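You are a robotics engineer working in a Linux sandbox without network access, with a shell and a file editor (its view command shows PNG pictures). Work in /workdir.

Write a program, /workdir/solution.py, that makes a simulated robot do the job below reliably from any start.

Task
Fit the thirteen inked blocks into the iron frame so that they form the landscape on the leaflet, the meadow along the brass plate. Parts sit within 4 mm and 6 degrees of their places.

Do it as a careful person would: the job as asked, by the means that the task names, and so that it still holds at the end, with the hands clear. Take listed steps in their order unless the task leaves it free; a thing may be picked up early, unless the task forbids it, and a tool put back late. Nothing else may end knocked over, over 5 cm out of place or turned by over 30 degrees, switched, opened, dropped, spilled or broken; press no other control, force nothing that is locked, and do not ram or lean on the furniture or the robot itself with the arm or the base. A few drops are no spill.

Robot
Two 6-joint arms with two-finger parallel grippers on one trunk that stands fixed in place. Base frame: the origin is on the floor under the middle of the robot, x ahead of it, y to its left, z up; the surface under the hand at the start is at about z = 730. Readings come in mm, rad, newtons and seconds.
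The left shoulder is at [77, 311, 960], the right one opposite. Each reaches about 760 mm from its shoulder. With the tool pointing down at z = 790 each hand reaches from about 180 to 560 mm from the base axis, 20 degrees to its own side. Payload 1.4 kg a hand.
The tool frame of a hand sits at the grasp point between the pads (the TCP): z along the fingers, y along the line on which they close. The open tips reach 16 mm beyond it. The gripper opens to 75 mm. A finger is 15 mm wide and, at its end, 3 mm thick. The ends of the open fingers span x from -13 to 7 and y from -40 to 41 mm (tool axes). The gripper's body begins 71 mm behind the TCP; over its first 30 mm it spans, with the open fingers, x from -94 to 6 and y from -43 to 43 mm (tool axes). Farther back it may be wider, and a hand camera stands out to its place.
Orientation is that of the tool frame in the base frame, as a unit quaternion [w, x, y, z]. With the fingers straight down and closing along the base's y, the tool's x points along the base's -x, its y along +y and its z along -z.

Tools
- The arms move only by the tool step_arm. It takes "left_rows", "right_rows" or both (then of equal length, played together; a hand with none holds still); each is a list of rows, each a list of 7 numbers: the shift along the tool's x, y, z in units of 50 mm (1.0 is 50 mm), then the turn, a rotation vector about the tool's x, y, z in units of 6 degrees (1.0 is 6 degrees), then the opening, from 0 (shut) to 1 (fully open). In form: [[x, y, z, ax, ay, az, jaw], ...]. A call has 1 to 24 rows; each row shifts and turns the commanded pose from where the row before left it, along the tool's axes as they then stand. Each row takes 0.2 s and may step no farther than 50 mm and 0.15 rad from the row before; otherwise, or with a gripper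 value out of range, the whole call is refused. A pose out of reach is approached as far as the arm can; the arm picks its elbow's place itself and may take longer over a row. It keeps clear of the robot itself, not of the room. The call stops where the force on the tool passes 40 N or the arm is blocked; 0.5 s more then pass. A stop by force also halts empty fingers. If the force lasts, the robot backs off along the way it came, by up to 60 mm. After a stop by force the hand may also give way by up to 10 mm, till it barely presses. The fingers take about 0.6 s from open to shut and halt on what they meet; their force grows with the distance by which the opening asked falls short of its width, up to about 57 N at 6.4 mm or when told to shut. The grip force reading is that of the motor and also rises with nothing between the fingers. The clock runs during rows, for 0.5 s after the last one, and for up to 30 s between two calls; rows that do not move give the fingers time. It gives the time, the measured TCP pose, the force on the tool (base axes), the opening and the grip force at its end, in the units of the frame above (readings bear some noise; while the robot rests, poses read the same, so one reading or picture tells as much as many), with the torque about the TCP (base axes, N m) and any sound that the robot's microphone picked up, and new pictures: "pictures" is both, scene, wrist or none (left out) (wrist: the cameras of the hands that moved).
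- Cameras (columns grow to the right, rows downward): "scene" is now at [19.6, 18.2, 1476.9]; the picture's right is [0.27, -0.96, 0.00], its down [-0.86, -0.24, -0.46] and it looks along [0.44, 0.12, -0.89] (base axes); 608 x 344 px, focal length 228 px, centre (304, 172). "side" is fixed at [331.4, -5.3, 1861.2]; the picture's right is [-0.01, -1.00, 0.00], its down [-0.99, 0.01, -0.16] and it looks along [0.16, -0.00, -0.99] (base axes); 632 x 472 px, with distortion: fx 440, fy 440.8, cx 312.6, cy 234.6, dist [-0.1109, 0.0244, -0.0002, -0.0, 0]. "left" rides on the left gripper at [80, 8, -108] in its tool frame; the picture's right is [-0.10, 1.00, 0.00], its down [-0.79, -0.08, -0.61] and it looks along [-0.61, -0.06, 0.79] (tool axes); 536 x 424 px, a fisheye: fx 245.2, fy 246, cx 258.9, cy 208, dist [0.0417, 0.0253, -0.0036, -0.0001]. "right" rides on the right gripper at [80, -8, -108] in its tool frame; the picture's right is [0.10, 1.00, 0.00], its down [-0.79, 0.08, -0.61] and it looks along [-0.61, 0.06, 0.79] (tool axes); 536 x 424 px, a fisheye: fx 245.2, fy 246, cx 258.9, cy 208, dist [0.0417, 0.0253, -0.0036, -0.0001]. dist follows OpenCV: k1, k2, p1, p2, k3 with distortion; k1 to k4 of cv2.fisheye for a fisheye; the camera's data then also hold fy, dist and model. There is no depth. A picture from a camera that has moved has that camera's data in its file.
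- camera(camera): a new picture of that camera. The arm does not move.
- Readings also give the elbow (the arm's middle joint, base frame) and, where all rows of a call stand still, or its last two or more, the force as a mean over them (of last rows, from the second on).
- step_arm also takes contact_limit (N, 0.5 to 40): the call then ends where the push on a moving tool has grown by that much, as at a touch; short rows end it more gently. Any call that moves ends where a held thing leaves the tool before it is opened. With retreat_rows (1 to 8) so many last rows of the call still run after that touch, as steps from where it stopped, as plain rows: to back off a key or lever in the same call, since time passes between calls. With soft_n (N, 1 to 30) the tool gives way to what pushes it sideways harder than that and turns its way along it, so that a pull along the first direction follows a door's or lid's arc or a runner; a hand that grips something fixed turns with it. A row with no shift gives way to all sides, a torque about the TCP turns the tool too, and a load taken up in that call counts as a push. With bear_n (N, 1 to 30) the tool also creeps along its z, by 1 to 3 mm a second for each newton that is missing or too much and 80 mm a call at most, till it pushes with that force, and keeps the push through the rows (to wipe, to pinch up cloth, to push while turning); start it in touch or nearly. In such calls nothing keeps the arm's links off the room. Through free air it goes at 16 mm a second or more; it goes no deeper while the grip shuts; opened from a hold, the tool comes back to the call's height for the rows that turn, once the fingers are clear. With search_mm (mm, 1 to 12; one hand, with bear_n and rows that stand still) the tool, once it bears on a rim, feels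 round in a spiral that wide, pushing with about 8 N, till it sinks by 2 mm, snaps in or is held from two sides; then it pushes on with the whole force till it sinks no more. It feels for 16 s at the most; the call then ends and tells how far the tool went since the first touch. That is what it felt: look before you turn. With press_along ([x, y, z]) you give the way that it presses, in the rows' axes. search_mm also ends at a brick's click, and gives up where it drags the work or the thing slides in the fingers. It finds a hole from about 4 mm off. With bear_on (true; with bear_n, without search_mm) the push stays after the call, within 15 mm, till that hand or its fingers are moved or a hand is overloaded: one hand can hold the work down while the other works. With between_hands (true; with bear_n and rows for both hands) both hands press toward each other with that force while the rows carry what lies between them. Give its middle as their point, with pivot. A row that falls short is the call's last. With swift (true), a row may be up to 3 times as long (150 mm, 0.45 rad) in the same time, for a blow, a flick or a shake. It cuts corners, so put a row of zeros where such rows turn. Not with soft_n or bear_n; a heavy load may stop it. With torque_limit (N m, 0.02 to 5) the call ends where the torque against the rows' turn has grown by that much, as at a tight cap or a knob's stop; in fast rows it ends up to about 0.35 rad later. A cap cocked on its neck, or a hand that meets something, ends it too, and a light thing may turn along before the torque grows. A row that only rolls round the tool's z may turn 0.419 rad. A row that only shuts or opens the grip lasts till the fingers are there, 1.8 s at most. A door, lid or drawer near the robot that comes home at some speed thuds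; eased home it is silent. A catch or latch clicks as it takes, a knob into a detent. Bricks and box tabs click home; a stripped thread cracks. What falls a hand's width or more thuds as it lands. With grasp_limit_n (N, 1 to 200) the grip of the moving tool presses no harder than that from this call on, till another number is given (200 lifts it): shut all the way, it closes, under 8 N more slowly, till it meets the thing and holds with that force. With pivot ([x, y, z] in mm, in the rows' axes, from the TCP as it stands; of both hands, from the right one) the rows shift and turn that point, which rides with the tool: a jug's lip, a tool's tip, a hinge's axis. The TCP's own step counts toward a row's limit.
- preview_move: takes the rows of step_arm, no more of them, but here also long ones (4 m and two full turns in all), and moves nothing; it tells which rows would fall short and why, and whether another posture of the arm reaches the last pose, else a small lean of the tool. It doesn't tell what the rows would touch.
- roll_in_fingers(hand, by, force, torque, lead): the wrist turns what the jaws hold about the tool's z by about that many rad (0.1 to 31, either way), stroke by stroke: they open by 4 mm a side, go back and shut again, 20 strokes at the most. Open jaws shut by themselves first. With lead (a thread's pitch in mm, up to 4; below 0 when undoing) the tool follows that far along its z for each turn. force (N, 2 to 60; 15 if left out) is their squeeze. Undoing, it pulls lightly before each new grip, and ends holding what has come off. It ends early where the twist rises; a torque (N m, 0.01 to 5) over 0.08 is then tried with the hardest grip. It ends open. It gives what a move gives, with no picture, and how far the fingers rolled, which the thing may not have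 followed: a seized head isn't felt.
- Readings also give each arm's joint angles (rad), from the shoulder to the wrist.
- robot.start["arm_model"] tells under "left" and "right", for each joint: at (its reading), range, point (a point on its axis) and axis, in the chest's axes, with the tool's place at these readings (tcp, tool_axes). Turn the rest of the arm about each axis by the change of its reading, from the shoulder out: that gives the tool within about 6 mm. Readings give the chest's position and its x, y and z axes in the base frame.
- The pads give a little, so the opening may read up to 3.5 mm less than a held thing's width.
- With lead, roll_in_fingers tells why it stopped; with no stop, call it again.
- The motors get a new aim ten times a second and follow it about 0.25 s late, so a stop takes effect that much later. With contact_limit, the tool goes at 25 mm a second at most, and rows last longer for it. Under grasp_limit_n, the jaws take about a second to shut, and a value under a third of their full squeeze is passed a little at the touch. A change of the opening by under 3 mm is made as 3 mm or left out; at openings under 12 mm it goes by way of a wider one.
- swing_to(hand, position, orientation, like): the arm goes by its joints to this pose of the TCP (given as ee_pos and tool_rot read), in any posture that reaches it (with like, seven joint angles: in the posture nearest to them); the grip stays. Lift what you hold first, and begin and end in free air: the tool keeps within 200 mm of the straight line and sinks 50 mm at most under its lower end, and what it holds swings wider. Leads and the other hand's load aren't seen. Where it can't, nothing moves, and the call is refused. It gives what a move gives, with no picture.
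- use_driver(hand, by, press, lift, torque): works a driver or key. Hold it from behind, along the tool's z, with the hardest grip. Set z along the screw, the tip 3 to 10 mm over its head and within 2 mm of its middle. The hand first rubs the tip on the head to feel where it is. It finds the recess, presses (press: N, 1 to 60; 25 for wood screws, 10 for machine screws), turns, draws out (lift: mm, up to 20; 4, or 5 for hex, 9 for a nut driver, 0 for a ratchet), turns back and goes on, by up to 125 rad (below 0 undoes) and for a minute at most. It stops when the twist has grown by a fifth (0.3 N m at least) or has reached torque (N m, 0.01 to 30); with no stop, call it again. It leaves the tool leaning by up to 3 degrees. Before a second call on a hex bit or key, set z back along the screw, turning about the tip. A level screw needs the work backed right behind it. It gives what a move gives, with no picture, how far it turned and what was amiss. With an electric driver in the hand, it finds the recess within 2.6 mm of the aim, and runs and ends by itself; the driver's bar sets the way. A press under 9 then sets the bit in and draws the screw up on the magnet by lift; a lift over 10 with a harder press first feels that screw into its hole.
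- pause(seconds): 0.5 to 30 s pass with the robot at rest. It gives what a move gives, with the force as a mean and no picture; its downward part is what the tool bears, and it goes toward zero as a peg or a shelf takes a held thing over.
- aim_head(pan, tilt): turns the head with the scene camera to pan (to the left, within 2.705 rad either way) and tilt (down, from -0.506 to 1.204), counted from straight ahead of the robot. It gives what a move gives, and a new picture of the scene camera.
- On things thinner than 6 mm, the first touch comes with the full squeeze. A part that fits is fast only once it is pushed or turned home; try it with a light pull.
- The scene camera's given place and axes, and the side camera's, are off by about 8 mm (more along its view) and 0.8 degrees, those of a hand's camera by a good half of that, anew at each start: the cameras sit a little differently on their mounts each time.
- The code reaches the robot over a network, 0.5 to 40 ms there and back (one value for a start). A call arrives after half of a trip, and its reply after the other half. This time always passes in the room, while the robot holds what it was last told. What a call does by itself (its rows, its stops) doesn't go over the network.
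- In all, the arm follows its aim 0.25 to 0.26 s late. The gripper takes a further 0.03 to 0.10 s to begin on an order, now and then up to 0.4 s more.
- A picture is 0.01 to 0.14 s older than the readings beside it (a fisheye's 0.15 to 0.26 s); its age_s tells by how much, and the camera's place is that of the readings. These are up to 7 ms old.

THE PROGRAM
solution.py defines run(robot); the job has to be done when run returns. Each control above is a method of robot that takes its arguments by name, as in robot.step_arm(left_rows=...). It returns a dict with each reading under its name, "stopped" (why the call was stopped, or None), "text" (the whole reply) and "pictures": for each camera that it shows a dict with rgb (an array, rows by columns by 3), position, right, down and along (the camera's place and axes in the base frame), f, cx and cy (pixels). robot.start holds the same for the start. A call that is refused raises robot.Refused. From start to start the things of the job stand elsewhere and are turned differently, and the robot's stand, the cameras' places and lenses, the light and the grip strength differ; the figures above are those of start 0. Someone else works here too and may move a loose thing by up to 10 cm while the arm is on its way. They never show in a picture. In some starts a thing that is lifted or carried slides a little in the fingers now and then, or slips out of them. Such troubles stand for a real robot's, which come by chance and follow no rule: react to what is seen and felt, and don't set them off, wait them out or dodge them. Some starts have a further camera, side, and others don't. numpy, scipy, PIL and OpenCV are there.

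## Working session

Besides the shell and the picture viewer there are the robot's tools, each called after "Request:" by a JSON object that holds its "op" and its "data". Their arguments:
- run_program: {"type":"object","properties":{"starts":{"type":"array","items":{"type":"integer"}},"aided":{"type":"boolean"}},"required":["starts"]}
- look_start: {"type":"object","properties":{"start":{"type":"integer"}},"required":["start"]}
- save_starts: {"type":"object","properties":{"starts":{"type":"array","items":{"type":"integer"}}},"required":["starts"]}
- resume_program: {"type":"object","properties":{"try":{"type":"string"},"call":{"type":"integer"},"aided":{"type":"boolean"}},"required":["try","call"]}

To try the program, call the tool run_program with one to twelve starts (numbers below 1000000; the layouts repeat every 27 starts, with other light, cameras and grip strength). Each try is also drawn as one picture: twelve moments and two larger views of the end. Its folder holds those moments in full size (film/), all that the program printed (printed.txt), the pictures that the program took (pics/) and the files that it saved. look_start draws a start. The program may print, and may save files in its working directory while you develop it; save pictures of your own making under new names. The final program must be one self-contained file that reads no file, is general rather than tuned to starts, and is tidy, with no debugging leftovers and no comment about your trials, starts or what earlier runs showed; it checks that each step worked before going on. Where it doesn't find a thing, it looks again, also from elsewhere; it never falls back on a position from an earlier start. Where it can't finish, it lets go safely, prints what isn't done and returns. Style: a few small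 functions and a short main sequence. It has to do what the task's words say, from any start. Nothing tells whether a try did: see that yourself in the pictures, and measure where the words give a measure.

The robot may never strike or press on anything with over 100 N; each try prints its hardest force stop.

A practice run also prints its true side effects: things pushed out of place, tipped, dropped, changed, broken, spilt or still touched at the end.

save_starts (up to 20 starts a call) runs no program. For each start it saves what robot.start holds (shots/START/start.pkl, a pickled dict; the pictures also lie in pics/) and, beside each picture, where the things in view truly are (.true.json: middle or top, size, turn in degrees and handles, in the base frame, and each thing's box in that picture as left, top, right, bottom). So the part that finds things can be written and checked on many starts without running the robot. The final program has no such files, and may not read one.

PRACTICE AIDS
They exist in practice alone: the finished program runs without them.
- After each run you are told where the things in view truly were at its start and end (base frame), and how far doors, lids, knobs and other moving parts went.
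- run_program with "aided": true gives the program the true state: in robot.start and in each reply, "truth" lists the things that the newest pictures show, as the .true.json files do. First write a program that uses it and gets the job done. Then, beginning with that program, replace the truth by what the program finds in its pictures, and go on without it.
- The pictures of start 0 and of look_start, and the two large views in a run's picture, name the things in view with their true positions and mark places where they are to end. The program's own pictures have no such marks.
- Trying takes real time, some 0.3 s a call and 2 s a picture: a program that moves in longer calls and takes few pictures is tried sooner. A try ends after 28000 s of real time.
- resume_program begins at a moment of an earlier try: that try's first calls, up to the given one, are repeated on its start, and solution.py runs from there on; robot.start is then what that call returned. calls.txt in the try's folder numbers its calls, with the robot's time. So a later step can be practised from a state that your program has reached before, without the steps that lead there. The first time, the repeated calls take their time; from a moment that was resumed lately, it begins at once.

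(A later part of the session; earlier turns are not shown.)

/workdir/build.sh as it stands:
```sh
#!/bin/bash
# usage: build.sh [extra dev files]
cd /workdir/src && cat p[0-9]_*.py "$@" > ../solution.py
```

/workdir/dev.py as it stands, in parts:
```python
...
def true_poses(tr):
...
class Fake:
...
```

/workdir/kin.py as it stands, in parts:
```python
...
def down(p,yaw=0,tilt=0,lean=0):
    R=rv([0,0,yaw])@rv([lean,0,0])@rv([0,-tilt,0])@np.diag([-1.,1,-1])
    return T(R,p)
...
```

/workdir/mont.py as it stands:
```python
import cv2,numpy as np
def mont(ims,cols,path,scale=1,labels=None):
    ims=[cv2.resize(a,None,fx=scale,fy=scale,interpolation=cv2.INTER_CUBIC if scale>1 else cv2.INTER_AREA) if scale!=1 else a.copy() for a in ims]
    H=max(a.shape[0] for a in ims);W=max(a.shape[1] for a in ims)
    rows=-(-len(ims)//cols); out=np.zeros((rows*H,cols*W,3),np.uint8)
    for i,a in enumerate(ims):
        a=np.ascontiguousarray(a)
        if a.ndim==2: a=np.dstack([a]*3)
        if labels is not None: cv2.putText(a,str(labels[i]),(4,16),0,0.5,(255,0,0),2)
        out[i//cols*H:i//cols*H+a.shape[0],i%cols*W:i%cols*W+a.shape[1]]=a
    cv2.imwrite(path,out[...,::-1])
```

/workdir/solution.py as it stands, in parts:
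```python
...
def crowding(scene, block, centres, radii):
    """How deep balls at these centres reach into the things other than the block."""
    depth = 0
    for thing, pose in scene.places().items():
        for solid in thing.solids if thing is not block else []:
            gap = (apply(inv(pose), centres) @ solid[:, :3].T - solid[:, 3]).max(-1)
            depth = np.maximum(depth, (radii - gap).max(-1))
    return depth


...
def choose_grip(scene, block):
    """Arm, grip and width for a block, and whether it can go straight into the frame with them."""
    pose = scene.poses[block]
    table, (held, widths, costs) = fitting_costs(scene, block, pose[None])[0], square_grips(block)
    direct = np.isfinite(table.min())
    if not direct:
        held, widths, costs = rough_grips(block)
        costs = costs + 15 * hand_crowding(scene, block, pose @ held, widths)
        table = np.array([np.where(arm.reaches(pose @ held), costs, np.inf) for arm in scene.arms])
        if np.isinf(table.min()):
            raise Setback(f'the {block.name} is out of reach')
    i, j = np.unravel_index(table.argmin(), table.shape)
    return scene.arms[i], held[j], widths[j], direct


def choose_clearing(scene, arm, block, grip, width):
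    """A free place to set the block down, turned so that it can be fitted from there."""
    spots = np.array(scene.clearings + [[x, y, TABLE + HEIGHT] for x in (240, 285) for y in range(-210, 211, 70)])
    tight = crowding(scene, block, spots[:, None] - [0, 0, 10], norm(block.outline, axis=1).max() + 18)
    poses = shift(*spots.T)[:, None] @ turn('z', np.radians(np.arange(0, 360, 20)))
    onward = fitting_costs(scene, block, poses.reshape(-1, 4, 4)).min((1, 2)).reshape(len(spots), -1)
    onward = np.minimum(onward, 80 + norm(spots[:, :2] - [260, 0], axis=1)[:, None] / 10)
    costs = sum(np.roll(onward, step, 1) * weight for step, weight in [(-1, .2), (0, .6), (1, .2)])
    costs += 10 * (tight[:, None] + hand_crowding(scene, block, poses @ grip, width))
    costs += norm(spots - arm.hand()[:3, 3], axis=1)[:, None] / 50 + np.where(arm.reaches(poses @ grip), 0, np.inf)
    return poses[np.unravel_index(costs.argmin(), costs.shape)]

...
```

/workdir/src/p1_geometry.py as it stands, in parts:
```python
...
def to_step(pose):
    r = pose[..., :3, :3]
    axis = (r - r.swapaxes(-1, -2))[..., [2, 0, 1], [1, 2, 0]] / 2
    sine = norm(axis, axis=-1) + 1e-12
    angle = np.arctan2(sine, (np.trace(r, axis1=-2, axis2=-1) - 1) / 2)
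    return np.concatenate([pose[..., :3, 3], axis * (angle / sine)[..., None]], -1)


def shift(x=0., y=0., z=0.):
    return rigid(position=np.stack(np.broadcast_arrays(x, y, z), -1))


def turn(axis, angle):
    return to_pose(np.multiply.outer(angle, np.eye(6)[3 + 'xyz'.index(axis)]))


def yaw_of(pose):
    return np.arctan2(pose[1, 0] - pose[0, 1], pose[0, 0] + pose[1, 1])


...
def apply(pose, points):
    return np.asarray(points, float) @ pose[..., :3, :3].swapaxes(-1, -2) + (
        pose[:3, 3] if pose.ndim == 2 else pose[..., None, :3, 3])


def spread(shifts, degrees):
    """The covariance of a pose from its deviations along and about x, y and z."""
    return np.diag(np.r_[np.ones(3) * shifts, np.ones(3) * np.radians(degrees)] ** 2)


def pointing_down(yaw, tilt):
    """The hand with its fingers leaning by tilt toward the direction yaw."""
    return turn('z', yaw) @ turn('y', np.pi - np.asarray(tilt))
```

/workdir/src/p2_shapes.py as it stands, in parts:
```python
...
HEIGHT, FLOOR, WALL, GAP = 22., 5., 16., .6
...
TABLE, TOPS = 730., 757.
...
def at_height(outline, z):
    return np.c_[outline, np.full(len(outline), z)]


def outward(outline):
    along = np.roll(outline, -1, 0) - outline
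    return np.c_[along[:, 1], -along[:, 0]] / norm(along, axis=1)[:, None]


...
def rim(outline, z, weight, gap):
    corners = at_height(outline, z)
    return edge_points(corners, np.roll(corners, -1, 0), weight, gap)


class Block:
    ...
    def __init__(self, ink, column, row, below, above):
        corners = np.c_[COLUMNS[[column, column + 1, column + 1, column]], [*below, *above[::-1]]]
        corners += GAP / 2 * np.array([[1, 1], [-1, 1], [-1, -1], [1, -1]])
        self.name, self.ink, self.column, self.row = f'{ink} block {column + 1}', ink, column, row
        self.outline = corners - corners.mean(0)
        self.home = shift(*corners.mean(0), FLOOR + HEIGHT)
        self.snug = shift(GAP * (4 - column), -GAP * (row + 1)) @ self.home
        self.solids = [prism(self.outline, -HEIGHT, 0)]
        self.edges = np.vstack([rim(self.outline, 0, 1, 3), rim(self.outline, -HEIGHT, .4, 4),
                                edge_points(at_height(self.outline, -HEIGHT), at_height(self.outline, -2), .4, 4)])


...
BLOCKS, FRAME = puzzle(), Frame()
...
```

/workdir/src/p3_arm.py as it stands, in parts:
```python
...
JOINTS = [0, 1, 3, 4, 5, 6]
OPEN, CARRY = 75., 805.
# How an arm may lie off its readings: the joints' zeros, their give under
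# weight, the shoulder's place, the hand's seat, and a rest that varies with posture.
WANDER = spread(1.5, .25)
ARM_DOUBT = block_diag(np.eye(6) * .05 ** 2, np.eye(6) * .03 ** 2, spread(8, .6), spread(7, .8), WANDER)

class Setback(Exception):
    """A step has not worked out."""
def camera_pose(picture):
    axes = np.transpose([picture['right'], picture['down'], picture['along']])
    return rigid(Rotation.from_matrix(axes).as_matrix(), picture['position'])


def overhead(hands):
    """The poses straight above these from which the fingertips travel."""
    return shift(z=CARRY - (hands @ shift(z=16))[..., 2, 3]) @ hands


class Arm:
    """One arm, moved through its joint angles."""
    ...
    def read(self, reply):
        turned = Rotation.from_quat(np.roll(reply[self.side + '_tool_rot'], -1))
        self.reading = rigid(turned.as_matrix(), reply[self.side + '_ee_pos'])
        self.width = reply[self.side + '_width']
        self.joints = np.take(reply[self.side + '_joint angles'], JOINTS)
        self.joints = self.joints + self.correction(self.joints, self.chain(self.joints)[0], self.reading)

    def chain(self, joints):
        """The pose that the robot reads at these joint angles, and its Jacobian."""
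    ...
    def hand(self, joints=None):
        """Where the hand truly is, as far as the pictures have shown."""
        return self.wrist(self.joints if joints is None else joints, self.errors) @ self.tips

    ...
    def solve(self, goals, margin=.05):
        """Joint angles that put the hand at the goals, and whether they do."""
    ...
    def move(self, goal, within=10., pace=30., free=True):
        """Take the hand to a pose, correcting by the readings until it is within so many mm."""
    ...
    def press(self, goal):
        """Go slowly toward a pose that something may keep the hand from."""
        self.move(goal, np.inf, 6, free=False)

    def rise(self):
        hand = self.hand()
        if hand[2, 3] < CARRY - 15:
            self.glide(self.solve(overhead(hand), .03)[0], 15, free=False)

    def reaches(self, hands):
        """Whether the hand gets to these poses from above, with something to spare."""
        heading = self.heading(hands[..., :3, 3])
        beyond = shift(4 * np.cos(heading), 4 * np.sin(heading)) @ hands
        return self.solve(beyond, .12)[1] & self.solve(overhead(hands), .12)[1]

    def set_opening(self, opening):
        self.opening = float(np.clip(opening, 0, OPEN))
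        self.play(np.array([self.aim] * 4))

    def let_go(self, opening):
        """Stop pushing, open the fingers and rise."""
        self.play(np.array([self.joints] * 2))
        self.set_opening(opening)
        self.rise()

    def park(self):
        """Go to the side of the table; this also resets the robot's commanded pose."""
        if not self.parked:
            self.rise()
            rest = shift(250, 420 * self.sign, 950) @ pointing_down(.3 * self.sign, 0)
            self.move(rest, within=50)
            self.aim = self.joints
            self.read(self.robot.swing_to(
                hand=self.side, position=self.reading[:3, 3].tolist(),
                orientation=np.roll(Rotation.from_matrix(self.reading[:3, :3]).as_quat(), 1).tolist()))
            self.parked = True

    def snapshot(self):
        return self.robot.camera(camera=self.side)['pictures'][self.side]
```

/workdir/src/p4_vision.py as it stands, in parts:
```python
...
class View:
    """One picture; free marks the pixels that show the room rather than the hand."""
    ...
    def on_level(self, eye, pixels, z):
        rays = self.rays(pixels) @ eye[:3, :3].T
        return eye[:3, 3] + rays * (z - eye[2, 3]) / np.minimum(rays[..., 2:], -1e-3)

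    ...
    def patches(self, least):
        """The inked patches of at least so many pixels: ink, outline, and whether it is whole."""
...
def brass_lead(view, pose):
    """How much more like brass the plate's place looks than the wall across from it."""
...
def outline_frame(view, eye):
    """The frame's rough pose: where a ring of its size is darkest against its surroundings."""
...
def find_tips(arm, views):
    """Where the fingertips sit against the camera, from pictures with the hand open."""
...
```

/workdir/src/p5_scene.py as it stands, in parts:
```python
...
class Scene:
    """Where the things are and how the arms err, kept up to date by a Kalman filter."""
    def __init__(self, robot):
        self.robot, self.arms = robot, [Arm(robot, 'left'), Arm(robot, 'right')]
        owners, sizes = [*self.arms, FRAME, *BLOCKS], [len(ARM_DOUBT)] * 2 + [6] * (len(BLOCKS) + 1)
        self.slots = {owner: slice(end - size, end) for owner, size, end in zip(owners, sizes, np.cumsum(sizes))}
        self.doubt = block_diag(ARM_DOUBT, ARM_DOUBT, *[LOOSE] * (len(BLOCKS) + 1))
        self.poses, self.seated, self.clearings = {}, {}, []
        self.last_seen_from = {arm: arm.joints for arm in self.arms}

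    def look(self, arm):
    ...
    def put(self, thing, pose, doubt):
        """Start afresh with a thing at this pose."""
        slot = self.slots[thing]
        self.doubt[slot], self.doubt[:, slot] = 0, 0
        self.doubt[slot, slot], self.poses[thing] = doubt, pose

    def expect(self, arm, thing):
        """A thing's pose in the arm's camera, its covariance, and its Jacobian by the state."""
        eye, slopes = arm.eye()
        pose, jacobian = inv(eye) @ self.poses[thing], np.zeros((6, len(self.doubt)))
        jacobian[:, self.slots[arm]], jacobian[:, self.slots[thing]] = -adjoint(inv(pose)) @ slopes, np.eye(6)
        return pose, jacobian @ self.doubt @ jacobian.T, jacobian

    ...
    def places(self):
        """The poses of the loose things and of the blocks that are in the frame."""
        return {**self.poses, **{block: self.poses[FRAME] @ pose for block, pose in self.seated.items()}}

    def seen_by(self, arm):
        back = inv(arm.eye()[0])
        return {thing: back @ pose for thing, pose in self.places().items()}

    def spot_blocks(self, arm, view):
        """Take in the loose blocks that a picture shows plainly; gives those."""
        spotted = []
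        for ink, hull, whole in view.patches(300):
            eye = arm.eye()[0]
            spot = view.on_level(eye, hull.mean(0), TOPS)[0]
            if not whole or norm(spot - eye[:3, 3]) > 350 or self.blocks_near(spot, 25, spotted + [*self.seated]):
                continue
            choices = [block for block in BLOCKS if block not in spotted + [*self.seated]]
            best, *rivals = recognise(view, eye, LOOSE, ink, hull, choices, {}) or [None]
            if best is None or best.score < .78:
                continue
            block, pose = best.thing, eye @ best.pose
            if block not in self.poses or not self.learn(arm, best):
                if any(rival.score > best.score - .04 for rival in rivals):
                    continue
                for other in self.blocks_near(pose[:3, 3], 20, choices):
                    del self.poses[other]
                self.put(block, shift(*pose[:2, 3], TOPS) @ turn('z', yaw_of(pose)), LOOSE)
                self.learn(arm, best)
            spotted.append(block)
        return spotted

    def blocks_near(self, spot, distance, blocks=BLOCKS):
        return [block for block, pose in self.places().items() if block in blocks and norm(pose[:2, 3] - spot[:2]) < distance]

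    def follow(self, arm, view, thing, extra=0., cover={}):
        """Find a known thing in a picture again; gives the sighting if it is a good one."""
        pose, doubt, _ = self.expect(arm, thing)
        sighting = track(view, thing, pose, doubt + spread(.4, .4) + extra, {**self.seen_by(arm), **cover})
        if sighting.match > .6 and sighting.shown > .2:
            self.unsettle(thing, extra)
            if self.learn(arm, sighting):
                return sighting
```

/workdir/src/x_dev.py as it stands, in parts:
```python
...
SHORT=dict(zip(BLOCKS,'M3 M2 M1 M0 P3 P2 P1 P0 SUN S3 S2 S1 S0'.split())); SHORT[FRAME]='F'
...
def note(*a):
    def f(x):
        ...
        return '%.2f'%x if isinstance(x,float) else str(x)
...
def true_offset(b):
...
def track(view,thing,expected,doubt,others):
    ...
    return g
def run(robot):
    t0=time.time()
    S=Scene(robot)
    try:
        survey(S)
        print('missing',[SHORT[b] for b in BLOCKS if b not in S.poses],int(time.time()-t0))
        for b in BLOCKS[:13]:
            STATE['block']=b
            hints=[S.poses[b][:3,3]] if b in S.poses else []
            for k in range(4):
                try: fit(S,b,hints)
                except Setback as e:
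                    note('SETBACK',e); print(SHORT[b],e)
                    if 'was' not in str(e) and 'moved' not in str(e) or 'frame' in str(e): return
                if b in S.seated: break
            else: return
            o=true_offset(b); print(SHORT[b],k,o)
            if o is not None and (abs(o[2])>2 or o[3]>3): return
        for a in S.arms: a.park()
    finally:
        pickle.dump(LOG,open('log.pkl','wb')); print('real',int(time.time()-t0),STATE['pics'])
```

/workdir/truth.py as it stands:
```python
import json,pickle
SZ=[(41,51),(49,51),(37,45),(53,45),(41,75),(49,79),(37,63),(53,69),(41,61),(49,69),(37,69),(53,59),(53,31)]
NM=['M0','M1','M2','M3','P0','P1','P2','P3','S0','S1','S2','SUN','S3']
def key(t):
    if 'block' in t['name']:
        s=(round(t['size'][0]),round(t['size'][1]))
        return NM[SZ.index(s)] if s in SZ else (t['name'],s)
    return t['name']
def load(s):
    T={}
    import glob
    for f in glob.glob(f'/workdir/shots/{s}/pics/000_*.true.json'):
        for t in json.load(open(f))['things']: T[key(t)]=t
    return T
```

```bash
cd /workdir && cat > c4.py <<'E'
from dev import *
from scipy.optimize import minimize
from scipy.special import logsumexp
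import re
O=pickle.load(open('runs/009_start0/prev.pkl','rb'))
st=pickle.load(open('shots/0/start.pkl','rb')); a=Arm(Fake(st),'right')
Q=np.array([o[3] for o in O]); bad=np.array(['every row' not in o[4] for o in O]); H=a.hand(Q)
PTS=np.array([[80,-8,-108],[0,40,0],[0,-40,0],[0,65,-65],[0,-65,-65],[-90,35,-85],[-90,-35,-85],[0,0,-150],[0,0,-190]],float)
def f(v):
    P=apply(H,PTS); u=np.stack([P[...,0]-v[0],P[...,2]-v[1]],-1)
    d=norm(np.maximum(u,0),axis=-1)+np.minimum(u.max(-1),0)
    r=v[2:8][[0,1,1,2,2,3,3,4,5]]
    return np.c_[r-d,(Q[:,0]-v[8])*300,v[9]-norm(P[:,-1,:2]-[0,0],axis=1)]
def loss(v):
    d=logsumexp(f(v)/2,axis=1)*2; return np.logaddexp(0,np.where(bad,-d,d)/3).sum()+.01*(v[0]-160)**2
r=minimize(loss,np.array([160,830,30,25,25,25,40,40,1.3,130.]),method='Powell'); r=minimize(loss,r.x); d=f(r.x).max(1)
print(r.x.round(2),r.fun,'missed bad',(bad&(d<0)).sum(),'false',(~bad&(d>0)).sum(),np.bincount(f(r.x)[bad].argmax(1)))
for i in np.nonzero(bad&(d<-5)|~bad&(d>6))[0]: print('  ',bad[i],O[i][0].round(),round(np.degrees(O[i][1])),O[i][2],Q[i].round(2),d[i].round(),f(r.x)[i].argmax(),re.findall(r'short by [\d.]+',O[i][4]))
E
python c4.py
```

```text
[161.81 846.06  19.74  14.94  -1.72  34.5  -58.79 -80.31   1.26  29.68] 71.32858093341109 missed bad 12 false 10 [91 25 16 15  5 38  2  0  0  4]
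   False [291. 235. 735.] -34 50 [ 1.29  1.03  1.44 -0.06  2.1   0.52] 9.0 0 []
   True [308.   7. 735.] -85 40 [1.1  0.82 1.7  0.73 2.26 1.74] -6.0 0 ['short by 7.0']
   False [ 227. -425.  735.] 66 0 [-0.47  0.33  2.54  0.28  1.57 -0.97] 7.0 0 []
   True [ 231. -431.  805.] -21 30 [-0.54 -0.31  2.81  0.17  1.81  0.43] -7.0 0 ['short by 4.0']
   True [213. -69. 805.] 80 10 [ 1.03  0.21  2.25  0.65  1.4  -1.35] -10.0 1 ['short by 14.0']
   False [ 274. -179.  735.] 116 0 [ 0.69  0.33  2.53  0.28  1.57 -1.86] 16.0 5 []
   True [ 221. -423.  805.] 11 30 [-0.72 -0.41  2.87  0.17  1.44 -0.23] -7.0 0 ['short by 25.0']
   False [ 183. -450.  805.] -22 10 [-0.9  -0.09  2.58  0.49  1.63  0.35] 33.0 2 []
   False [ 179. -433.  805.] 11 10 [-0.83 -0.16  2.63  0.49  1.54 -0.18] 25.0 2 []
   True [198.  14. 805.] 83 20 [ 1.1   0.42  1.96  0.74  1.22 -1.51] -6.0 1 ['short by 21.0']
```

```bash
cd /workdir && grep -E "^plan.*True|^picked|^near|^low|^seen|track [0-9]+ [MPS]" runs/008_start3/notes.txt | awk '/^plan/{printf "\n%s%s t%s:", $2,$4,$8; f=0; next} /^picked/{if(f==0)printf " pk%s", substr($0,14,16); f=1; next} /track/{if(f==1){printf " inhand%s", substr($0,index($0,"["),16)}; f=2; next} /^near/{printf " depth %s", $NF; next} /^low/{printf " low%s", substr($0,5,16); next} /^seen/{printf " seen%s",substr($0,6,17)}'; echo; grep -c . runs/008_start3/calls.txt
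```

```text
meadow4 t0.00: pk[-0.5 -0.3 -0.6  inhand[ 0.1  0.7 -0.1  depth 7.59 seen[-8.   6.  15.7   low[-6.2  6.   3.7  seen[ 0.5  0.2  0.9  
meadow3 t5.00: pk[ 1.1 -0.1 -0.8  inhand[-0.6 -0.2  1.1  depth 9.40 seen[ 0.8  8.2 15.    low[ 2.5  4.   9.2  seen[ 0.7 -0.8 11.6  
meadow2 t0.00: pk[ 0.8  0.5 -1.   inhand[ 0.3  0.1 -0.2  depth 7.81 seen[ 0.3  8.9 16.6 - low[ 0.8  6.1  8.6  seen[-0.1  0.6  8.   
meadow1 t0.00: pk[ 0.  -0.3  0.4  inhand[-0.5  0.3 -0.7  depth 6.76 seen[  0.5   8.7  13. low[ 0.8  5.1  6.3  seen[ 0.2  0.4  5.9  
mountain4 t5.00: pk[ 1.7 -0.7  0.1  inhand[-0.2 -0.2  2.7  depth 9.80 seen[-7.1  6.3 11.8   low[-5.7  8.   6.   seen[ 0.6 -0.2  5.3  
mountain3 t0.00: pk[-3.   2.4  0.7  inhand[ 3.  -3.   0.1  depth 6.45 seen[ 0.7 -0.3 15.8   low[-0.3 -2.1  6.7  seen[ 0.5 -0.3  7.   
mountain2 t0.00: pk[-0.2 -2.2 -1.2  inhand[-1.7 -1.8  0.4  depth 8.74 seen[ 0.7 -0.5 15.6   low[-0.5 -2.4  9.   seen[ 0.6 -0.5  8.6  
mountain1 t0.00: pk[ 0.7  2.   0.6  inhand[ 2.7  2.5  1.5  depth 7.98 seen[ 0.4  0.4 12.3   low[ 0.3  0.1  7.5  seen[ 0.   0.2  7.7  
sun4 t0.00: pk[ 2.9  1.3  0.7  inhand[ 1.8 -0.   0.5  depth 6.90 seen[-4.5  8.9 17.2 - low[-5.6 11.   3.   seen[ 0.6 -1.1  2.   
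sky4 t20.00: pk[-0.6 -3.1 -1.   inhand[-2.6  2.   2.4  depth 11.06 seen[-6.5 -0.  14.6   low[-6.7 -0.5  8.9  seen[ 0.7 -0.4  5.4  
sky3 t0.00: pk[-1.8 -0.2 -2.   inhand[ 0.3  1.1  2.7  depth 11.84 seen[ 0.1 -1.3 13.1   low[ 0.7 -1.3 13.   seen[ 0.7 -0.7 12.6  
407
```

```bash
cd /workdir && python - <<'E'
p='src/p3_arm.py';s=open(p).read()
a=s.index("    def reaches(");b=s.index("    def set_opening")
s=s[:a]+'''    def trace(self, goals):
        """Follow these poses closely, one to a row."""
        path = self.solve(goals, .03)[0]
        self.play(path + self.lag[(np.gradient(path, axis=0) > 0).astype(int), range(6)])

    def room(self, joints):
        """How far the arm stays from the robot's body."""
        beyond = apply(self.chain(joints)[0], BULGES[:, :3])[..., ::2] - BODY
        gaps = norm(np.maximum(beyond, 0), axis=-1) - BULGES[:, 3]
        return np.minimum(gaps.min(-1), (1.26 - joints[..., 0]) * 300)

    def strain(self, hands):
        """The cost of getting to these poses from above: high near the body, infinite out of reach."""
        heading = self.heading(hands[..., :3, 3])
        joints, reached = self.solve(shift(4 * np.cos(heading), 4 * np.sin(heading)) @ hands, .12)
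        room = self.room(joints)
        reached &= room > 4
        reached[reached] = self.solve(overhead(hands[reached]), .12)[1]
        return np.where(reached, 4 * np.maximum(24 - room, 0), np.inf)

'''+s[b:]
a=s.index("    def park(");b=s.index("    def snapshot")
s=s[:a]+'''    def holds(self):
        return self.opening == 0 and self.width > 20

    def resume(self):
        """Rise and reset the robot's commanded pose, which is in doubt after a stop."""
        self.rise()
        self.read(self.robot.swing_to(
            hand=self.side, position=self.reading[:3, 3].tolist(),
            orientation=np.roll(Rotation.from_matrix(self.reading[:3, :3]).as_quat(), 1).tolist()))
        self.aim = self.commanded

    def park(self):
        if not self.parked:
            self.rise()
            self.move(shift(270, 420 * self.sign, 840 if self.holds() else 950) @ pointing_down(.3 * self.sign, 0), 50)
            self.resume()
            self.parked = True

'''+s[b:]
s=s.replace("""        self.rise()
        self.read(self.robot.swing_to(""","""        self.rise()
        self.aim = self.joints
        self.read(self.robot.swing_to(""").replace("        self.aim = self.commanded\n","")
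s=s.replace("OPEN, CARRY = 75., 805.\n","""OPEN, CARRY = 75., 805.
# The front and top of the robot's body, and balls round the hand's camera, fingers and housing.
BODY = np.array([162., 846.])
BULGES = np.array([[80, 0, -108, 22], [0, 40, 0, 15], [0, -40, 0, 15], [-90, 35, -85, 35], [-90, -35, -85, 35]], float)
""")
open(p,'w').write(s)
p='src/p5_scene.py';s=open(p).read()
s=s.replace("self.poses, self.seated, self.clearings = {}, {}, []","self.poses, self.seated, self.clearings, self.hints = {}, {}, [], {}\n        self.frame_lost, self.setbacks = True, 0")
s=s.replace('''    def expect(self, arm, thing):''','''    def forget(self, block, spot):
        """Give up a block's pose; it is to be looked for round this spot."""
        self.poses.pop(block, None)
        self.seated.pop(block, None)
        self.hints[block] = np.array([spot[0], spot[1], TOPS])

    def expect(self, arm, thing):''')
s=s.replace("""                    del self.poses[other]
""","""                    self.forget(other, pose[:3, 3])
""")
s=s.replace("if sighting.match > .6 and sighting.shown > .2:","if sighting.match > .5 and sighting.shown > .2:")
open(p,'w').write(s)
E
cat > src/p6_survey.py <<'E'

# ---------------------------------------------------------------- looking round

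def ready(scene, arm):
    for other in scene.arms:
        if other is not arm:
            other.park()


def look_at(scene, arm, spot, height=200., aside=0.):
    """A picture of a spot, which shows above the fingers; None if the arm can't get one."""
    hands = pointing_down(arm.heading(spot) + aside, np.radians([0, 10, 20, 25, 30, 35, 40]))
    eyes = hands @ arm.mount
    rays = eyes[:, :3, :3] @ [0, -.34, .94]
    hands[:, :3, 3] = spot + rays * height / rays[:, 2:] - eyes[:, :3, 3]
    joints, reached = arm.solve(hands)
    reached &= arm.room(joints) > 12
    if reached.any():
        ready(scene, arm)
        arm.move(hands[reached.argmax()])
        return scene.look(arm)


def overview(scene):
    """A picture from the head with the arms out of the way, and the camera's pose."""
    for arm in scene.arms:
        arm.park()
    view = View(scene.robot.aim_head(pan=0, tilt=1.05)['pictures']['scene'])
    return view, camera_pose(view.lens)


def inked_spots(view, eye):
    spots = []
    for _, hull, _ in view.patches(20):
        spot = view.on_level(eye, hull.mean(0), TOPS)[0]
        if 170 < spot[0] < 745 and abs(spot[1]) < 560 and cv2.contourArea(hull) < 700:
            if all(norm(spot - other) > 25 for other in spots):
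                spots.append(spot)
    return spots


def find_frame(scene, view, eye):
    """Take the frame's rough pose from the head's picture, then measure it with the hands' cameras."""
    pose = track(view, FRAME, inv(eye) @ outline_frame(view, eye), spread([4, 4, 6], 2), {}).pose
    scene.put(FRAME, eye @ pose, spread([12, 12, 10], 2))
    leads = [brass_lead(view, pose)]
    for arm in scene.arms:
        for aside in (-.7, .7, 0) if not arm.holds() else ():
            view = look_at(scene, arm, scene.poses[FRAME][:3, 3], 240, aside)
            if view:
                scene.spot_blocks(arm, view)
                sighting = scene.follow(arm, view, FRAME)
                leads += [brass_lead(view, sighting.pose)] if sighting else []
    if len(leads) < 2:
        raise Setback('the frame is nowhere to be seen')
    if sum(leads) < 0:
        scene.put(FRAME, scene.poses[FRAME] @ turn('z', np.pi), spread(3, 1))
    scene.frame_lost = False


def survey(scene):
    """Find the blocks and the frame, and get to know the arms on the way."""
    view, eye = overview(scene)
    for arm in scene.arms:
        for spot in sorted(inked_spots(view, eye), key=lambda spot: -abs(spot[1])):
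            close = spot[1] * arm.sign > 0 and look_at(scene, arm, spot)
            if close:
                scene.spot_blocks(arm, close)
    find_frame(scene, view, eye)
    for arm in scene.arms:
        arm.tips, arm.tips_known = find_tips(arm, arm.open_views), True
    scene.clearings = [pose[:3, 3] for block, pose in scene.poses.items() if block is not FRAME and pose[2, 2] > .997]


def search(scene, block):
    """Look for a block where it last was, then wherever ink shows, then all over the table."""
    def spots():
        yield from [scene.hints[block]] if block in scene.hints else []
        yield from (spot for spot in inked_spots(*overview(scene)) if not scene.blocks_near(spot, 30))
        yield from (np.array([x, y, TOPS]) for y in np.linspace(-450, 450, 7) for x in (260, 400, 540, 680))

    for spot in spots():
        for aside in 0, .6:
            for arm in sorted(scene.arms, key=lambda arm: -arm.sign * spot[1] - 500 * (not arm.parked)):
                view = look_at(scene, arm, spot, aside=aside)
                if view:
                    scene.spot_blocks(arm, view)
                    break
            if block in scene.poses:
                return
    raise Setback(f'the {block.name} is nowhere to be seen')
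E
cat > src/p7_plan.py <<'E'

# ---------------------------------------------------------------- planning

DEPTH, LEEWAY, DETOUR = 6.5, 20., 60.
TILTS = np.radians(np.arange(-20, 51, 5))


def fingertips(yaws, tilts):
    """Hand poses with the lowest edge of the fingertips at the origin."""
    return shift(z=7 * np.abs(np.sin(tilts))) @ pointing_down(yaws, tilts) @ shift(z=-16)


def grips(block):
    """Hand poses in the block's axes that hold its parallel sides by their upper edge, and their costs."""
    yaws, tilts = (each.ravel() for each in np.meshgrid([np.pi / 2, -np.pi / 2], TILTS))
    middle = (block.outline[:2, 1].max() + block.outline[2:, 1].min()) / 2
    return shift(0, middle, -DEPTH) @ fingertips(yaws, tilts), np.degrees(np.maximum(tilts, -2 * tilts))


def crowding(scene, block, centres, radii):
    """How deep balls at these centres reach into the things other than the block."""
    depth = np.zeros(centres.shape[:-2])
    for thing, pose in scene.places().items():
        for solid in thing.solids if thing is not block else []:
            gap = (apply(inv(pose), centres) @ solid[:, :3].T - solid[:, 3]).max(-1)
            depth = np.maximum(depth, (radii - gap).max(-1))
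    return depth


def hand_costs(scene, arm, block, hands, opening):
    """The cost of these hand poses, by the arm's reach and by what fingers and camera come near."""
    side = min(opening, OPEN) / 2 + 2
    balls = [[4, side, 16], [4, -side, 16], [-5, side, 16], [-5, -side, 16], [80, 0, -108]]
    return arm.strain(hands) + 15 * crowding(scene, block, apply(hands, balls), np.array([5, 5, 5, 5, 36]))


def whim(scene, costs):
    """Costs with a random part that grows with each setback, so that a failed plan isn't just repeated."""
    return costs + np.random.default_rng(scene.setbacks).uniform(0, 12 * scene.setbacks, costs.shape)


def fitting_costs(scene, block):
    """For each arm and grip: the cost of fitting the block so, or DETOUR if it can't be done well."""
    held, costs = grips(block)
    aims = scene.poses[FRAME] @ shift([[-8], [8]], [[10], [-8]], 2) @ block.snug @ held
    strains = np.array([arm.strain(aims).max(0) for arm in scene.arms])
    return np.where(costs + strains <= max((costs + strains).min() + 10, 20), np.minimum(strains, DETOUR - 1), DETOUR)


def picking_costs(scene, block, poses, onward):
    """For each pose of the block, each arm and each grip: the cost of going on so."""
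    held, costs = grips(block)
    table = np.repeat((costs + onward)[None], len(poses), 0)
    for i, j in zip(*np.nonzero(np.isfinite(table[0]))):
        table[:, i, j] += hand_costs(scene, scene.arms[i], block, poses @ held[j], block.width + LEEWAY)
    return table


def choose_grip(scene, block):
    """The arm and grip for a block and whether it can go straight into the frame; None if there is no grip."""
    onward = fitting_costs(scene, block)
    table = picking_costs(scene, block, scene.poses[block][None], onward)[0]
    if table.min() < 3 * DETOUR:
        i, j = np.unravel_index(whim(scene, table).argmin(), table.shape)
        return scene.arms[i], grips(block)[0][j], onward[i, j] < DETOUR


def choose_clearing(scene, arm, block, grip):
    """A free place to set the block down, turned so that it can be fitted from there."""
    spots = np.array(scene.clearings + [[x, y, TABLE + HEIGHT] for x in (255, 295) for y in range(-210, 211, 70)])
    poses = shift(*spots.T)[:, None] @ turn('z', np.radians(np.arange(0, 360, 20)))
    onward = fitting_costs(scene, block)
    onward = picking_costs(scene, block, poses.reshape(-1, 4, 4), np.where(onward < DETOUR, onward, np.inf))
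    onward = np.minimum(onward.min((1, 2)).reshape(len(spots), -1), 150 + norm(spots[:, :2] - [295, 0], axis=1)[:, None] / 5)
    costs = sum(np.roll(onward, step, 1) * weight for step, weight in [(-1, .1), (0, .8), (1, .1)])
    costs += 10 * crowding(scene, block, spots[:, None] - [0, 0, 10], norm(block.outline, axis=1).max() + 12)[:, None]
    costs += hand_costs(scene, arm, block, poses @ grip, block.width + LEEWAY)
    costs += norm(spots - arm.hand()[:3, 3], axis=1)[:, None] / 40
    return poses[np.unravel_index(whim(scene, costs).argmin(), costs.shape)]


def choose_touch(scene, block):
    """An arm and a hand pose in the block's axes with the fingertips on its face."""
    pose, options = scene.poses[block], []
    asides, tilts, backs = (each.ravel() for each in np.meshgrid([0, -.5, .5], TILTS, [0, 7]))
    for arm in scene.arms:
        yaws = arm.heading(pose[:3, 3]) - yaw_of(pose) + asides
        touches = shift(-backs * np.cos(yaws), -backs * np.sin(yaws)) @ fingertips(yaws, tilts)
        costs = hand_costs(scene, arm, block, pose @ touches, 10) + arm.strain(shift(z=-12) @ pose @ touches)
        costs = whim(scene, costs + np.degrees(np.abs(tilts)) + 10 * np.abs(asides) + 2 * backs)
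        options.append((costs.min(), arm, touches[costs.argmin()]))
    cost, arm, touch = min(options, key=lambda option: option[0])
    if np.isinf(cost):
        raise Setback(f'the {block.name} is out of reach')
    return arm, touch


def choose_way(scene, arm, block, touch):
    """The shift that draws a block, past the other things, to where it can be gripped."""
    turns, lengths = np.radians(np.arange(0, 360, 15))[:, None], np.arange(20, 181, 20)
    ways = shift(lengths * np.cos(turns), lengths * np.sin(turns))
    ends = ways @ scene.poses[block]
    onward = picking_costs(scene, block, ends.reshape(-1, 4, 4), fitting_costs(scene, block)).min((1, 2))
    onward = np.minimum(onward.reshape(ends.shape[:2]), norm(ends[..., :2, 3] - arm.points[0, :2], axis=-1))
    onward = (onward + np.c_[np.full(len(turns), 300), onward[:, :-1]]) / 2
    bumps = 4 * crowding(scene, block, apply(ends, rim(block.outline, 8 - HEIGHT, 1, 12)[:, :3]), 6)
    costs = onward + np.cumsum(bumps + hand_costs(scene, arm, block, ends @ touch, 10), 1) + lengths / 5
    return ways[np.unravel_index(whim(scene, costs).argmin(), costs.shape)][:3, 3]
E
cat > src/p8_handle.py <<'E'

# ---------------------------------------------------------------- handling

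def confirm(scene, arm, block):
    """Measure a block anew from where the hand is."""
    view, before = scene.look(arm), scene.poses[block]
    if block not in scene.spot_blocks(arm, view) and not (block in scene.poses and scene.follow(arm, view, block)):
        scene.forget(block, before[:3, 3])
        raise Setback(f'the {block.name} is not where it was')
    if norm(to_step(inv(before) @ scene.poses[block]) * [1, 1, 1, 60, 60, 60]) > 25:
        raise Setback(f'the {block.name} has moved')


def approach(scene, arm, block, hand, opening):
    """Bring the fingertips down to just above a block; hand is their goal in its axes."""
    ready(scene, arm)
    arm.opening = min(opening, OPEN)
    arm.move(overhead(scene.poses[block] @ hand))
    confirm(scene, arm, block)
    arm.move(scene.poses[block] @ shift(z=12 + finger_depth(inv(hand))) @ hand, 4, 10)
    confirm(scene, arm, block)


def finger_depth(held):
    """How far the fingertips reach below the face of a block that has this pose in the hand's axes."""
    return -apply(inv(held), [[7, 0, 16], [-8, 0, 16]])[:, 2].min()


def pick(scene, arm, block, grip):
    """Take a block and lift it; gives its pose in the hand's axes."""
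    approach(scene, arm, block, grip, block.width + LEEWAY)
    for _ in range(4):
        arm.move(scene.poses[block] @ grip, (3, 3, 1.2), 8)
        confirm(scene, arm, block)
        held = inv(arm.hand()) @ scene.poses[block]
        note('down', (inv(held) @ inv(grip))[:3, 3], finger_depth(held))
        if abs(finger_depth(held) - DEPTH) < 1.6 and norm((held @ grip)[:3, 3]) < 6:
            break
    scene.forget(block, scene.poses[block][:3, 3])
    arm.set_opening(0)
    note('picked', arm.width - block.width)
    if abs(arm.width + 1 - block.width) > 2.5:
        arm.let_go(block.width + LEEWAY)
        raise Setback(f'the fingers missed the {block.name}')
    arm.rise()
    return held


def set_aside(scene, arm, block, grip):
    """Put the held block down on a free place, looking at that place first."""
    for _ in range(3):
        pose = choose_clearing(scene, arm, block, grip)
        note('aside', pose[:3, 3])
        arm.move(overhead(pose @ grip))
        scene.spot_blocks(arm, scene.look(arm))
        scene.forget(block, pose[:3, 3])
        if not scene.blocks_near(pose[:3, 3], 65):
            break
    arm.move(shift(z=14) @ pose @ grip, pace=15)
    arm.press(shift(z=-4) @ pose @ grip)
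    arm.let_go(block.width + LEEWAY)


def drag(scene, arm, block, touch, ways):
    """Press the fingertips on a block's face and draw it by these shifts."""
    approach(scene, arm, block, touch, 16)
    hand = scene.poses[block] @ shift(z=-10) @ touch
    scene.forget(block, scene.poses[block][:3, 3] + ways[-1])
    arm.press(hand)
    for start, end in zip([np.zeros(3), *ways], ways):
        arm.trace(shift(*np.linspace(start, end, int(norm(end - start) / 7) + 3).T) @ hand)
    arm.rise()
    arm.set_opening(OPEN)


def study_hold(scene, arm, block, held):
    """Measure the frame anew, and give the held block's pose in the hand's axes."""
    view, hand = scene.look(arm), inv(arm.mount) @ arm.tips
    sighting = track(view, block, hand @ held, spread([2.5, 4, 3], [6, 2, 2]), {})
    if sighting.match < .6:
        raise Setback(f'the {block.name} does not show well in the fingers')
    if not scene.follow(arm, view, FRAME, cover={block: sighting.pose}):
        scene.frame_lost = True
        raise Setback('the frame is not where it was')
    return inv(hand) @ sighting.pose


def insert(scene, arm, block, held):
    """Slide the held block against its neighbours, which stand above the frame's wall, and let it down."""
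    def over(x, y, z):
        return scene.poses[FRAME] @ shift(x, y, z) @ block.snug @ inv(held)

    def offset():
        return to_step(inv(scene.poses[FRAME] @ block.snug) @ arm.hand() @ held)

    slope, middle = outward(block.outline)[0], (WALL - FLOOR + HEIGHT) / 2
    clear, pushes = (-6, 6 * (slope[0] - 1) / slope[1]), [(8, 3), (3, -10), (8, -6)]
    if block.column < 3:
        early = pushes if block.row else [(8, clear[1])]
    else:
        early = [(-5, -9)] if block.row == 3 else []
    arm.move(overhead(over(*clear, 0)))
    held = study_hold(scene, arm, block, held)
    for _ in range(3):
        arm.move(over(*clear, HEIGHT + 8), 3, 12)
        held = study_hold(scene, arm, block, held)
        note('near', offset(), finger_depth(held))
        if not 1.5 < finger_depth(held) < 10:
            raise Setback(f'the {block.name} sits badly in the fingers')
        arm.move(over(*clear, middle), (3, 3, 2), 8)
        note('mid', offset())
        for push in early:
            arm.press(over(*push, middle))
        note('early', offset())
        low = finger_depth(held) - (2 if block.column < 3 else 4)
        arm.press(over(*np.minimum(np.maximum((early or [clear])[-1], [-6, -4]), [5, 12]), low - 3 * bool(early)))
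        note('low', offset())
        for push in pushes:
            arm.press(over(*push, low))
        held = study_hold(scene, arm, block, held)
        miss = offset()
        note('seen', miss)
        if np.abs(miss[:2]).max() < 2.5 and miss[2] < min(finger_depth(held) + 3, WALL - FLOOR):
            arm.let_go(block.width + LEEWAY)
            return
    raise Setback(f'the {block.name} does not go in')


def check_seat(scene, arm, view, block):
    """Note from a picture whether a block lies flat in its place or loose near it."""
    scene.forget(block, (scene.poses[FRAME] @ block.snug)[:3, 3])
    others = scene.seen_by(arm)
    sighting = track(view, block, others[FRAME] @ block.snug, spread([3, 3, 4], [6, 6, 3]), others)
    pose = inv(others[FRAME]) @ sighting.pose
    miss = apply(inv(block.home) @ pose, at_height(block.outline, 0)) - at_height(block.outline, 0)
    note('after', to_step(inv(block.snug) @ pose), sighting.match, np.abs(miss[:, 2]).max())
    if sighting.match > .5 and np.abs(miss[:, 2]).max() < 5.5 and norm(miss[:, :2].mean(0)) < 4.5:
        scene.seated[block] = block.snug
    elif sighting.match > .6:
        scene.put(block, scene.poses[FRAME] @ pose, spread(2, 3))


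def advance(scene, block):
    """Take a block one step on: into its place if that can be done, else to where it is easier to take."""
    if scene.frame_lost:
        find_frame(scene, *overview(scene))
    if block not in scene.poses:
        search(scene, block)
    miss = to_step(inv(scene.poses[FRAME] @ block.snug) @ scene.poses[block])
    if norm(miss[:2]) < 10 and abs(miss[5]) < .2 and scene.setbacks % 3 < 2:
        arm, touch = choose_touch(scene, block)
        note('RUB', miss)
        drag(scene, arm, block, touch, (np.array([[8, 2, 0], [2, -8, 0], [7, -6, 0]]) - miss[:3] * [1, 1, 0]) @ scene.poses[FRAME][:3, :3].T)
    else:
        choice = choose_grip(scene, block)
        if choice is None:
            arm, touch = choose_touch(scene, block)
            way = choose_way(scene, arm, block, touch)
            note('DRAG', block.name, arm.side, np.degrees(np.arccos(-touch[2, 2])), scene.poses[block][:3, 3], way)
            return drag(scene, arm, block, touch, [way])
        arm, grip, direct = choice
        note('plan', block.name, arm.side, direct, np.degrees(np.arccos(-grip[2, 2])), scene.poses[block][:3, 3])
        arm.grip = grip
        held = pick(scene, arm, block, grip)
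        if not direct:
            return set_aside(scene, arm, block, grip)
        insert(scene, arm, block, held)
    view = scene.look(arm)
    scene.follow(arm, view, FRAME, cover={block: scene.seen_by(arm)[FRAME] @ block.snug})
    check_seat(scene, arm, view, block)
    if block not in scene.seated:
        raise Setback(f'the {block.name} does not lie flat in its place')


def recover(scene, block):
    """Get both hands free and above the things after a setback."""
    for arm in scene.arms:
        if not arm.parked or arm.holds():
            arm.resume()
        if arm.holds():
            if scene.frame_lost:
                find_frame(scene, *overview(scene))
            ready(scene, arm)
            set_aside(scene, arm, block, arm.grip)
        elif arm.opening == 0:
            scene.forget(block, arm.hand()[:3, 3])
            arm.set_opening(OPEN)
E
python - <<'E'
p='/workdir/src/p2_shapes.py';s=open(p).read()
s=s.replace("""        self.outline = corners - corners.mean(0)
""","""        self.outline, self.width = corners - corners.mean(0), np.ptp(corners[:, 0])
""");open(p,'w').write(s)
p='/workdir/src/x_dev.py';s=open(p).read()
a=s.index("def run(robot):")
s=s[:a]+'''_play=Arm.play
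def play(self,aims,**o):
    step=self.robot.step_arm
    class R:
        def step_arm(_,**k):
            r=step(**k)
            if r['stopped'] or 'short by' in r['text'] or 'sound' in r['text'].lower(): note('REPLY',[l for l in r['text'].split('\\n') if 'stop' in l.lower() or 'short' in l or 'sound' in l.lower()])
            return r
    rb=self.robot; self.robot=R()
    try: _play(self,aims,**o)
    finally: self.robot=rb
Arm.play=play
def run(robot):
    t0=time.time()
    S=Scene(robot); out=[]
    try:
        survey(S)
        note('missing',[SHORT[b] for b in BLOCKS if b not in S.poses],int(time.time()-t0))
        for b in BLOCKS:
            STATE['block']=b; S.setbacks=0
            for k in range(8):
                try:
                    if S.setbacks: recover(S,b)
                    advance(S,b)
                except Setback as e:
                    note('SETBACK',e); print(SHORT[b],e); S.setbacks+=1
                    if 'nowhere' in str(e): return
                if b in S.seated: break
            else: return
            o=true_offset(b); note('DONE',SHORT[b],k,o)
            if o is not None and (abs(o[2])>2 or o[3]>6): print('BAD',SHORT[b],o); return
        for a in S.arms: a.park()
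        print('all seated')
    finally:
        pickle.dump(LOG,open('log.pkl','wb')); print('real',int(time.time()-t0),STATE['pics'])
'''
open(p,'w').write(s)
E
./build.sh; cat > c2.py <<'E'
from dev import *
for s in map(int,sys.argv[1:]):
    st=pickle.load(open(f'shots/{s}/start.pkl','rb')); W=true_poses(list(truth.load(s).values())); S=Scene(Fake(st)); S.poses=dict(W)
    S.clearings=[p[:3,3] for b,p in W.items() if b is not FRAME]; out=[]; t=time.time()
    for b in BLOCKS:
        o=SHORT[b]
        for k in range(5):
            c=choose_grip(S,b)
            if c is None:
                arm,g=choose_touch(S,b); w=choose_way(S,arm,b,g); o+=' DRAG%s%d(%d,%d)'%(arm.side[0],round(np.degrees(np.arccos(-g[2,2]))),*w[:2]); S.poses[b]=shift(*w)@S.poses[b]; continue
            arm,g,d=c; o+=' %s%d'%(arm.side[0],round(np.degrees(np.arcsin(-g[2,0]))))
            if d: break
            S.poses[b]=choose_clearing(S,arm,b,g); o+='>(%d,%d)'%tuple(S.poses[b][:2,3])
        del S.poses[b]; S.seated[b]=b.snug
        if k: out.append(o)
    print(s,int(time.time()-t),' | '.join(out),flush=True)
E
(python c2.py 0 3 7 19 > v/o1 &  python c2.py 11 14 18 22 > v/o2; wait); cat v/o1 v/o2
```

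```text
0 27 M3 l0>(295,140) r15 | M1 DRAGr25(-60,0) r0 | P3 l40>(471,397) l-10 | S3 r50>(295,70) l0 | S2 r5>(295,-140) l0 | S1 DRAGr35(-115,31) r0>(295,-140) l0 | S0 DRAGl40(-121,69) l0
3 24 M1 r40>(295,-210) r0 | P2 DRAGl35(-115,31) l0 | S2 r15>(295,-140) l0 | S1 DRAGr45(-173,46) r0>(295,-140) l0 | S0 l30>(471,447) l0
7 22 M1 r15>(295,-70) l0 | M0 r0>(295,-70) l0 | P0 l0>(471,397) l5 | S3 DRAGr45(-173,-46) r5>(471,-296) r35 | S2 r15>(295,-210) l25 | S1 r45>(340,-138) l25 | S0 l40>(471,397) l20
19 23 M1 r30>(295,-70) l0 | M0 r0>(295,-140) l0 | P2 l35>(295,70) l15 | P0 r0>(295,-140) l5 | S3 r-10>(476,-243) r35 | S2 r15>(295,-210) l25 | S1 DRAGr45(-180,0) r5>(295,-210) l25 | S0 l35>(424,406) l20
11 24 M2 r0>(295,-70) l0 | M1 r30>(295,-70) l0 | M0 r0>(295,-70) l0 | P2 l25>(295,140) l0 | P1 l-5>(295,140) l0 | S3 DRAGl40(-49,86) l25 | S2 r0>(295,-70) l10 | S1 r5>(295,-70) l10 | S0 l35>(295,210) l5
14 22 M2 r0>(295,-70) l0 | M1 r5>(295,-70) l0 | P0 r0>(295,-70) l0 | SUN l0>(295,70) r10 | S3 DRAGr35(-90,-155) r15 | S2 r0>(295,-70) r20 | S0 l10>(295,70) l15
18 21 M2 r0>(295,-140) l0 | M1 r0>(295,-140) l0 | M0 r0>(295,-140) l0 | S3 r40>(295,-210) r0 | S1 DRAGr45(-173,46) r10
22 21 M0 DRAGr20(60,103) l0 | P0 r0>(295,-140) l0 | S3 r30>(295,-140) r0 | S1 r40>(295,-140) r0 | S0 DRAGl35(-98,98) l10
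```

```bash
cd /workdir && ./build.sh x_dev.py && python -c "import solution"
```

```text
(no output)
```

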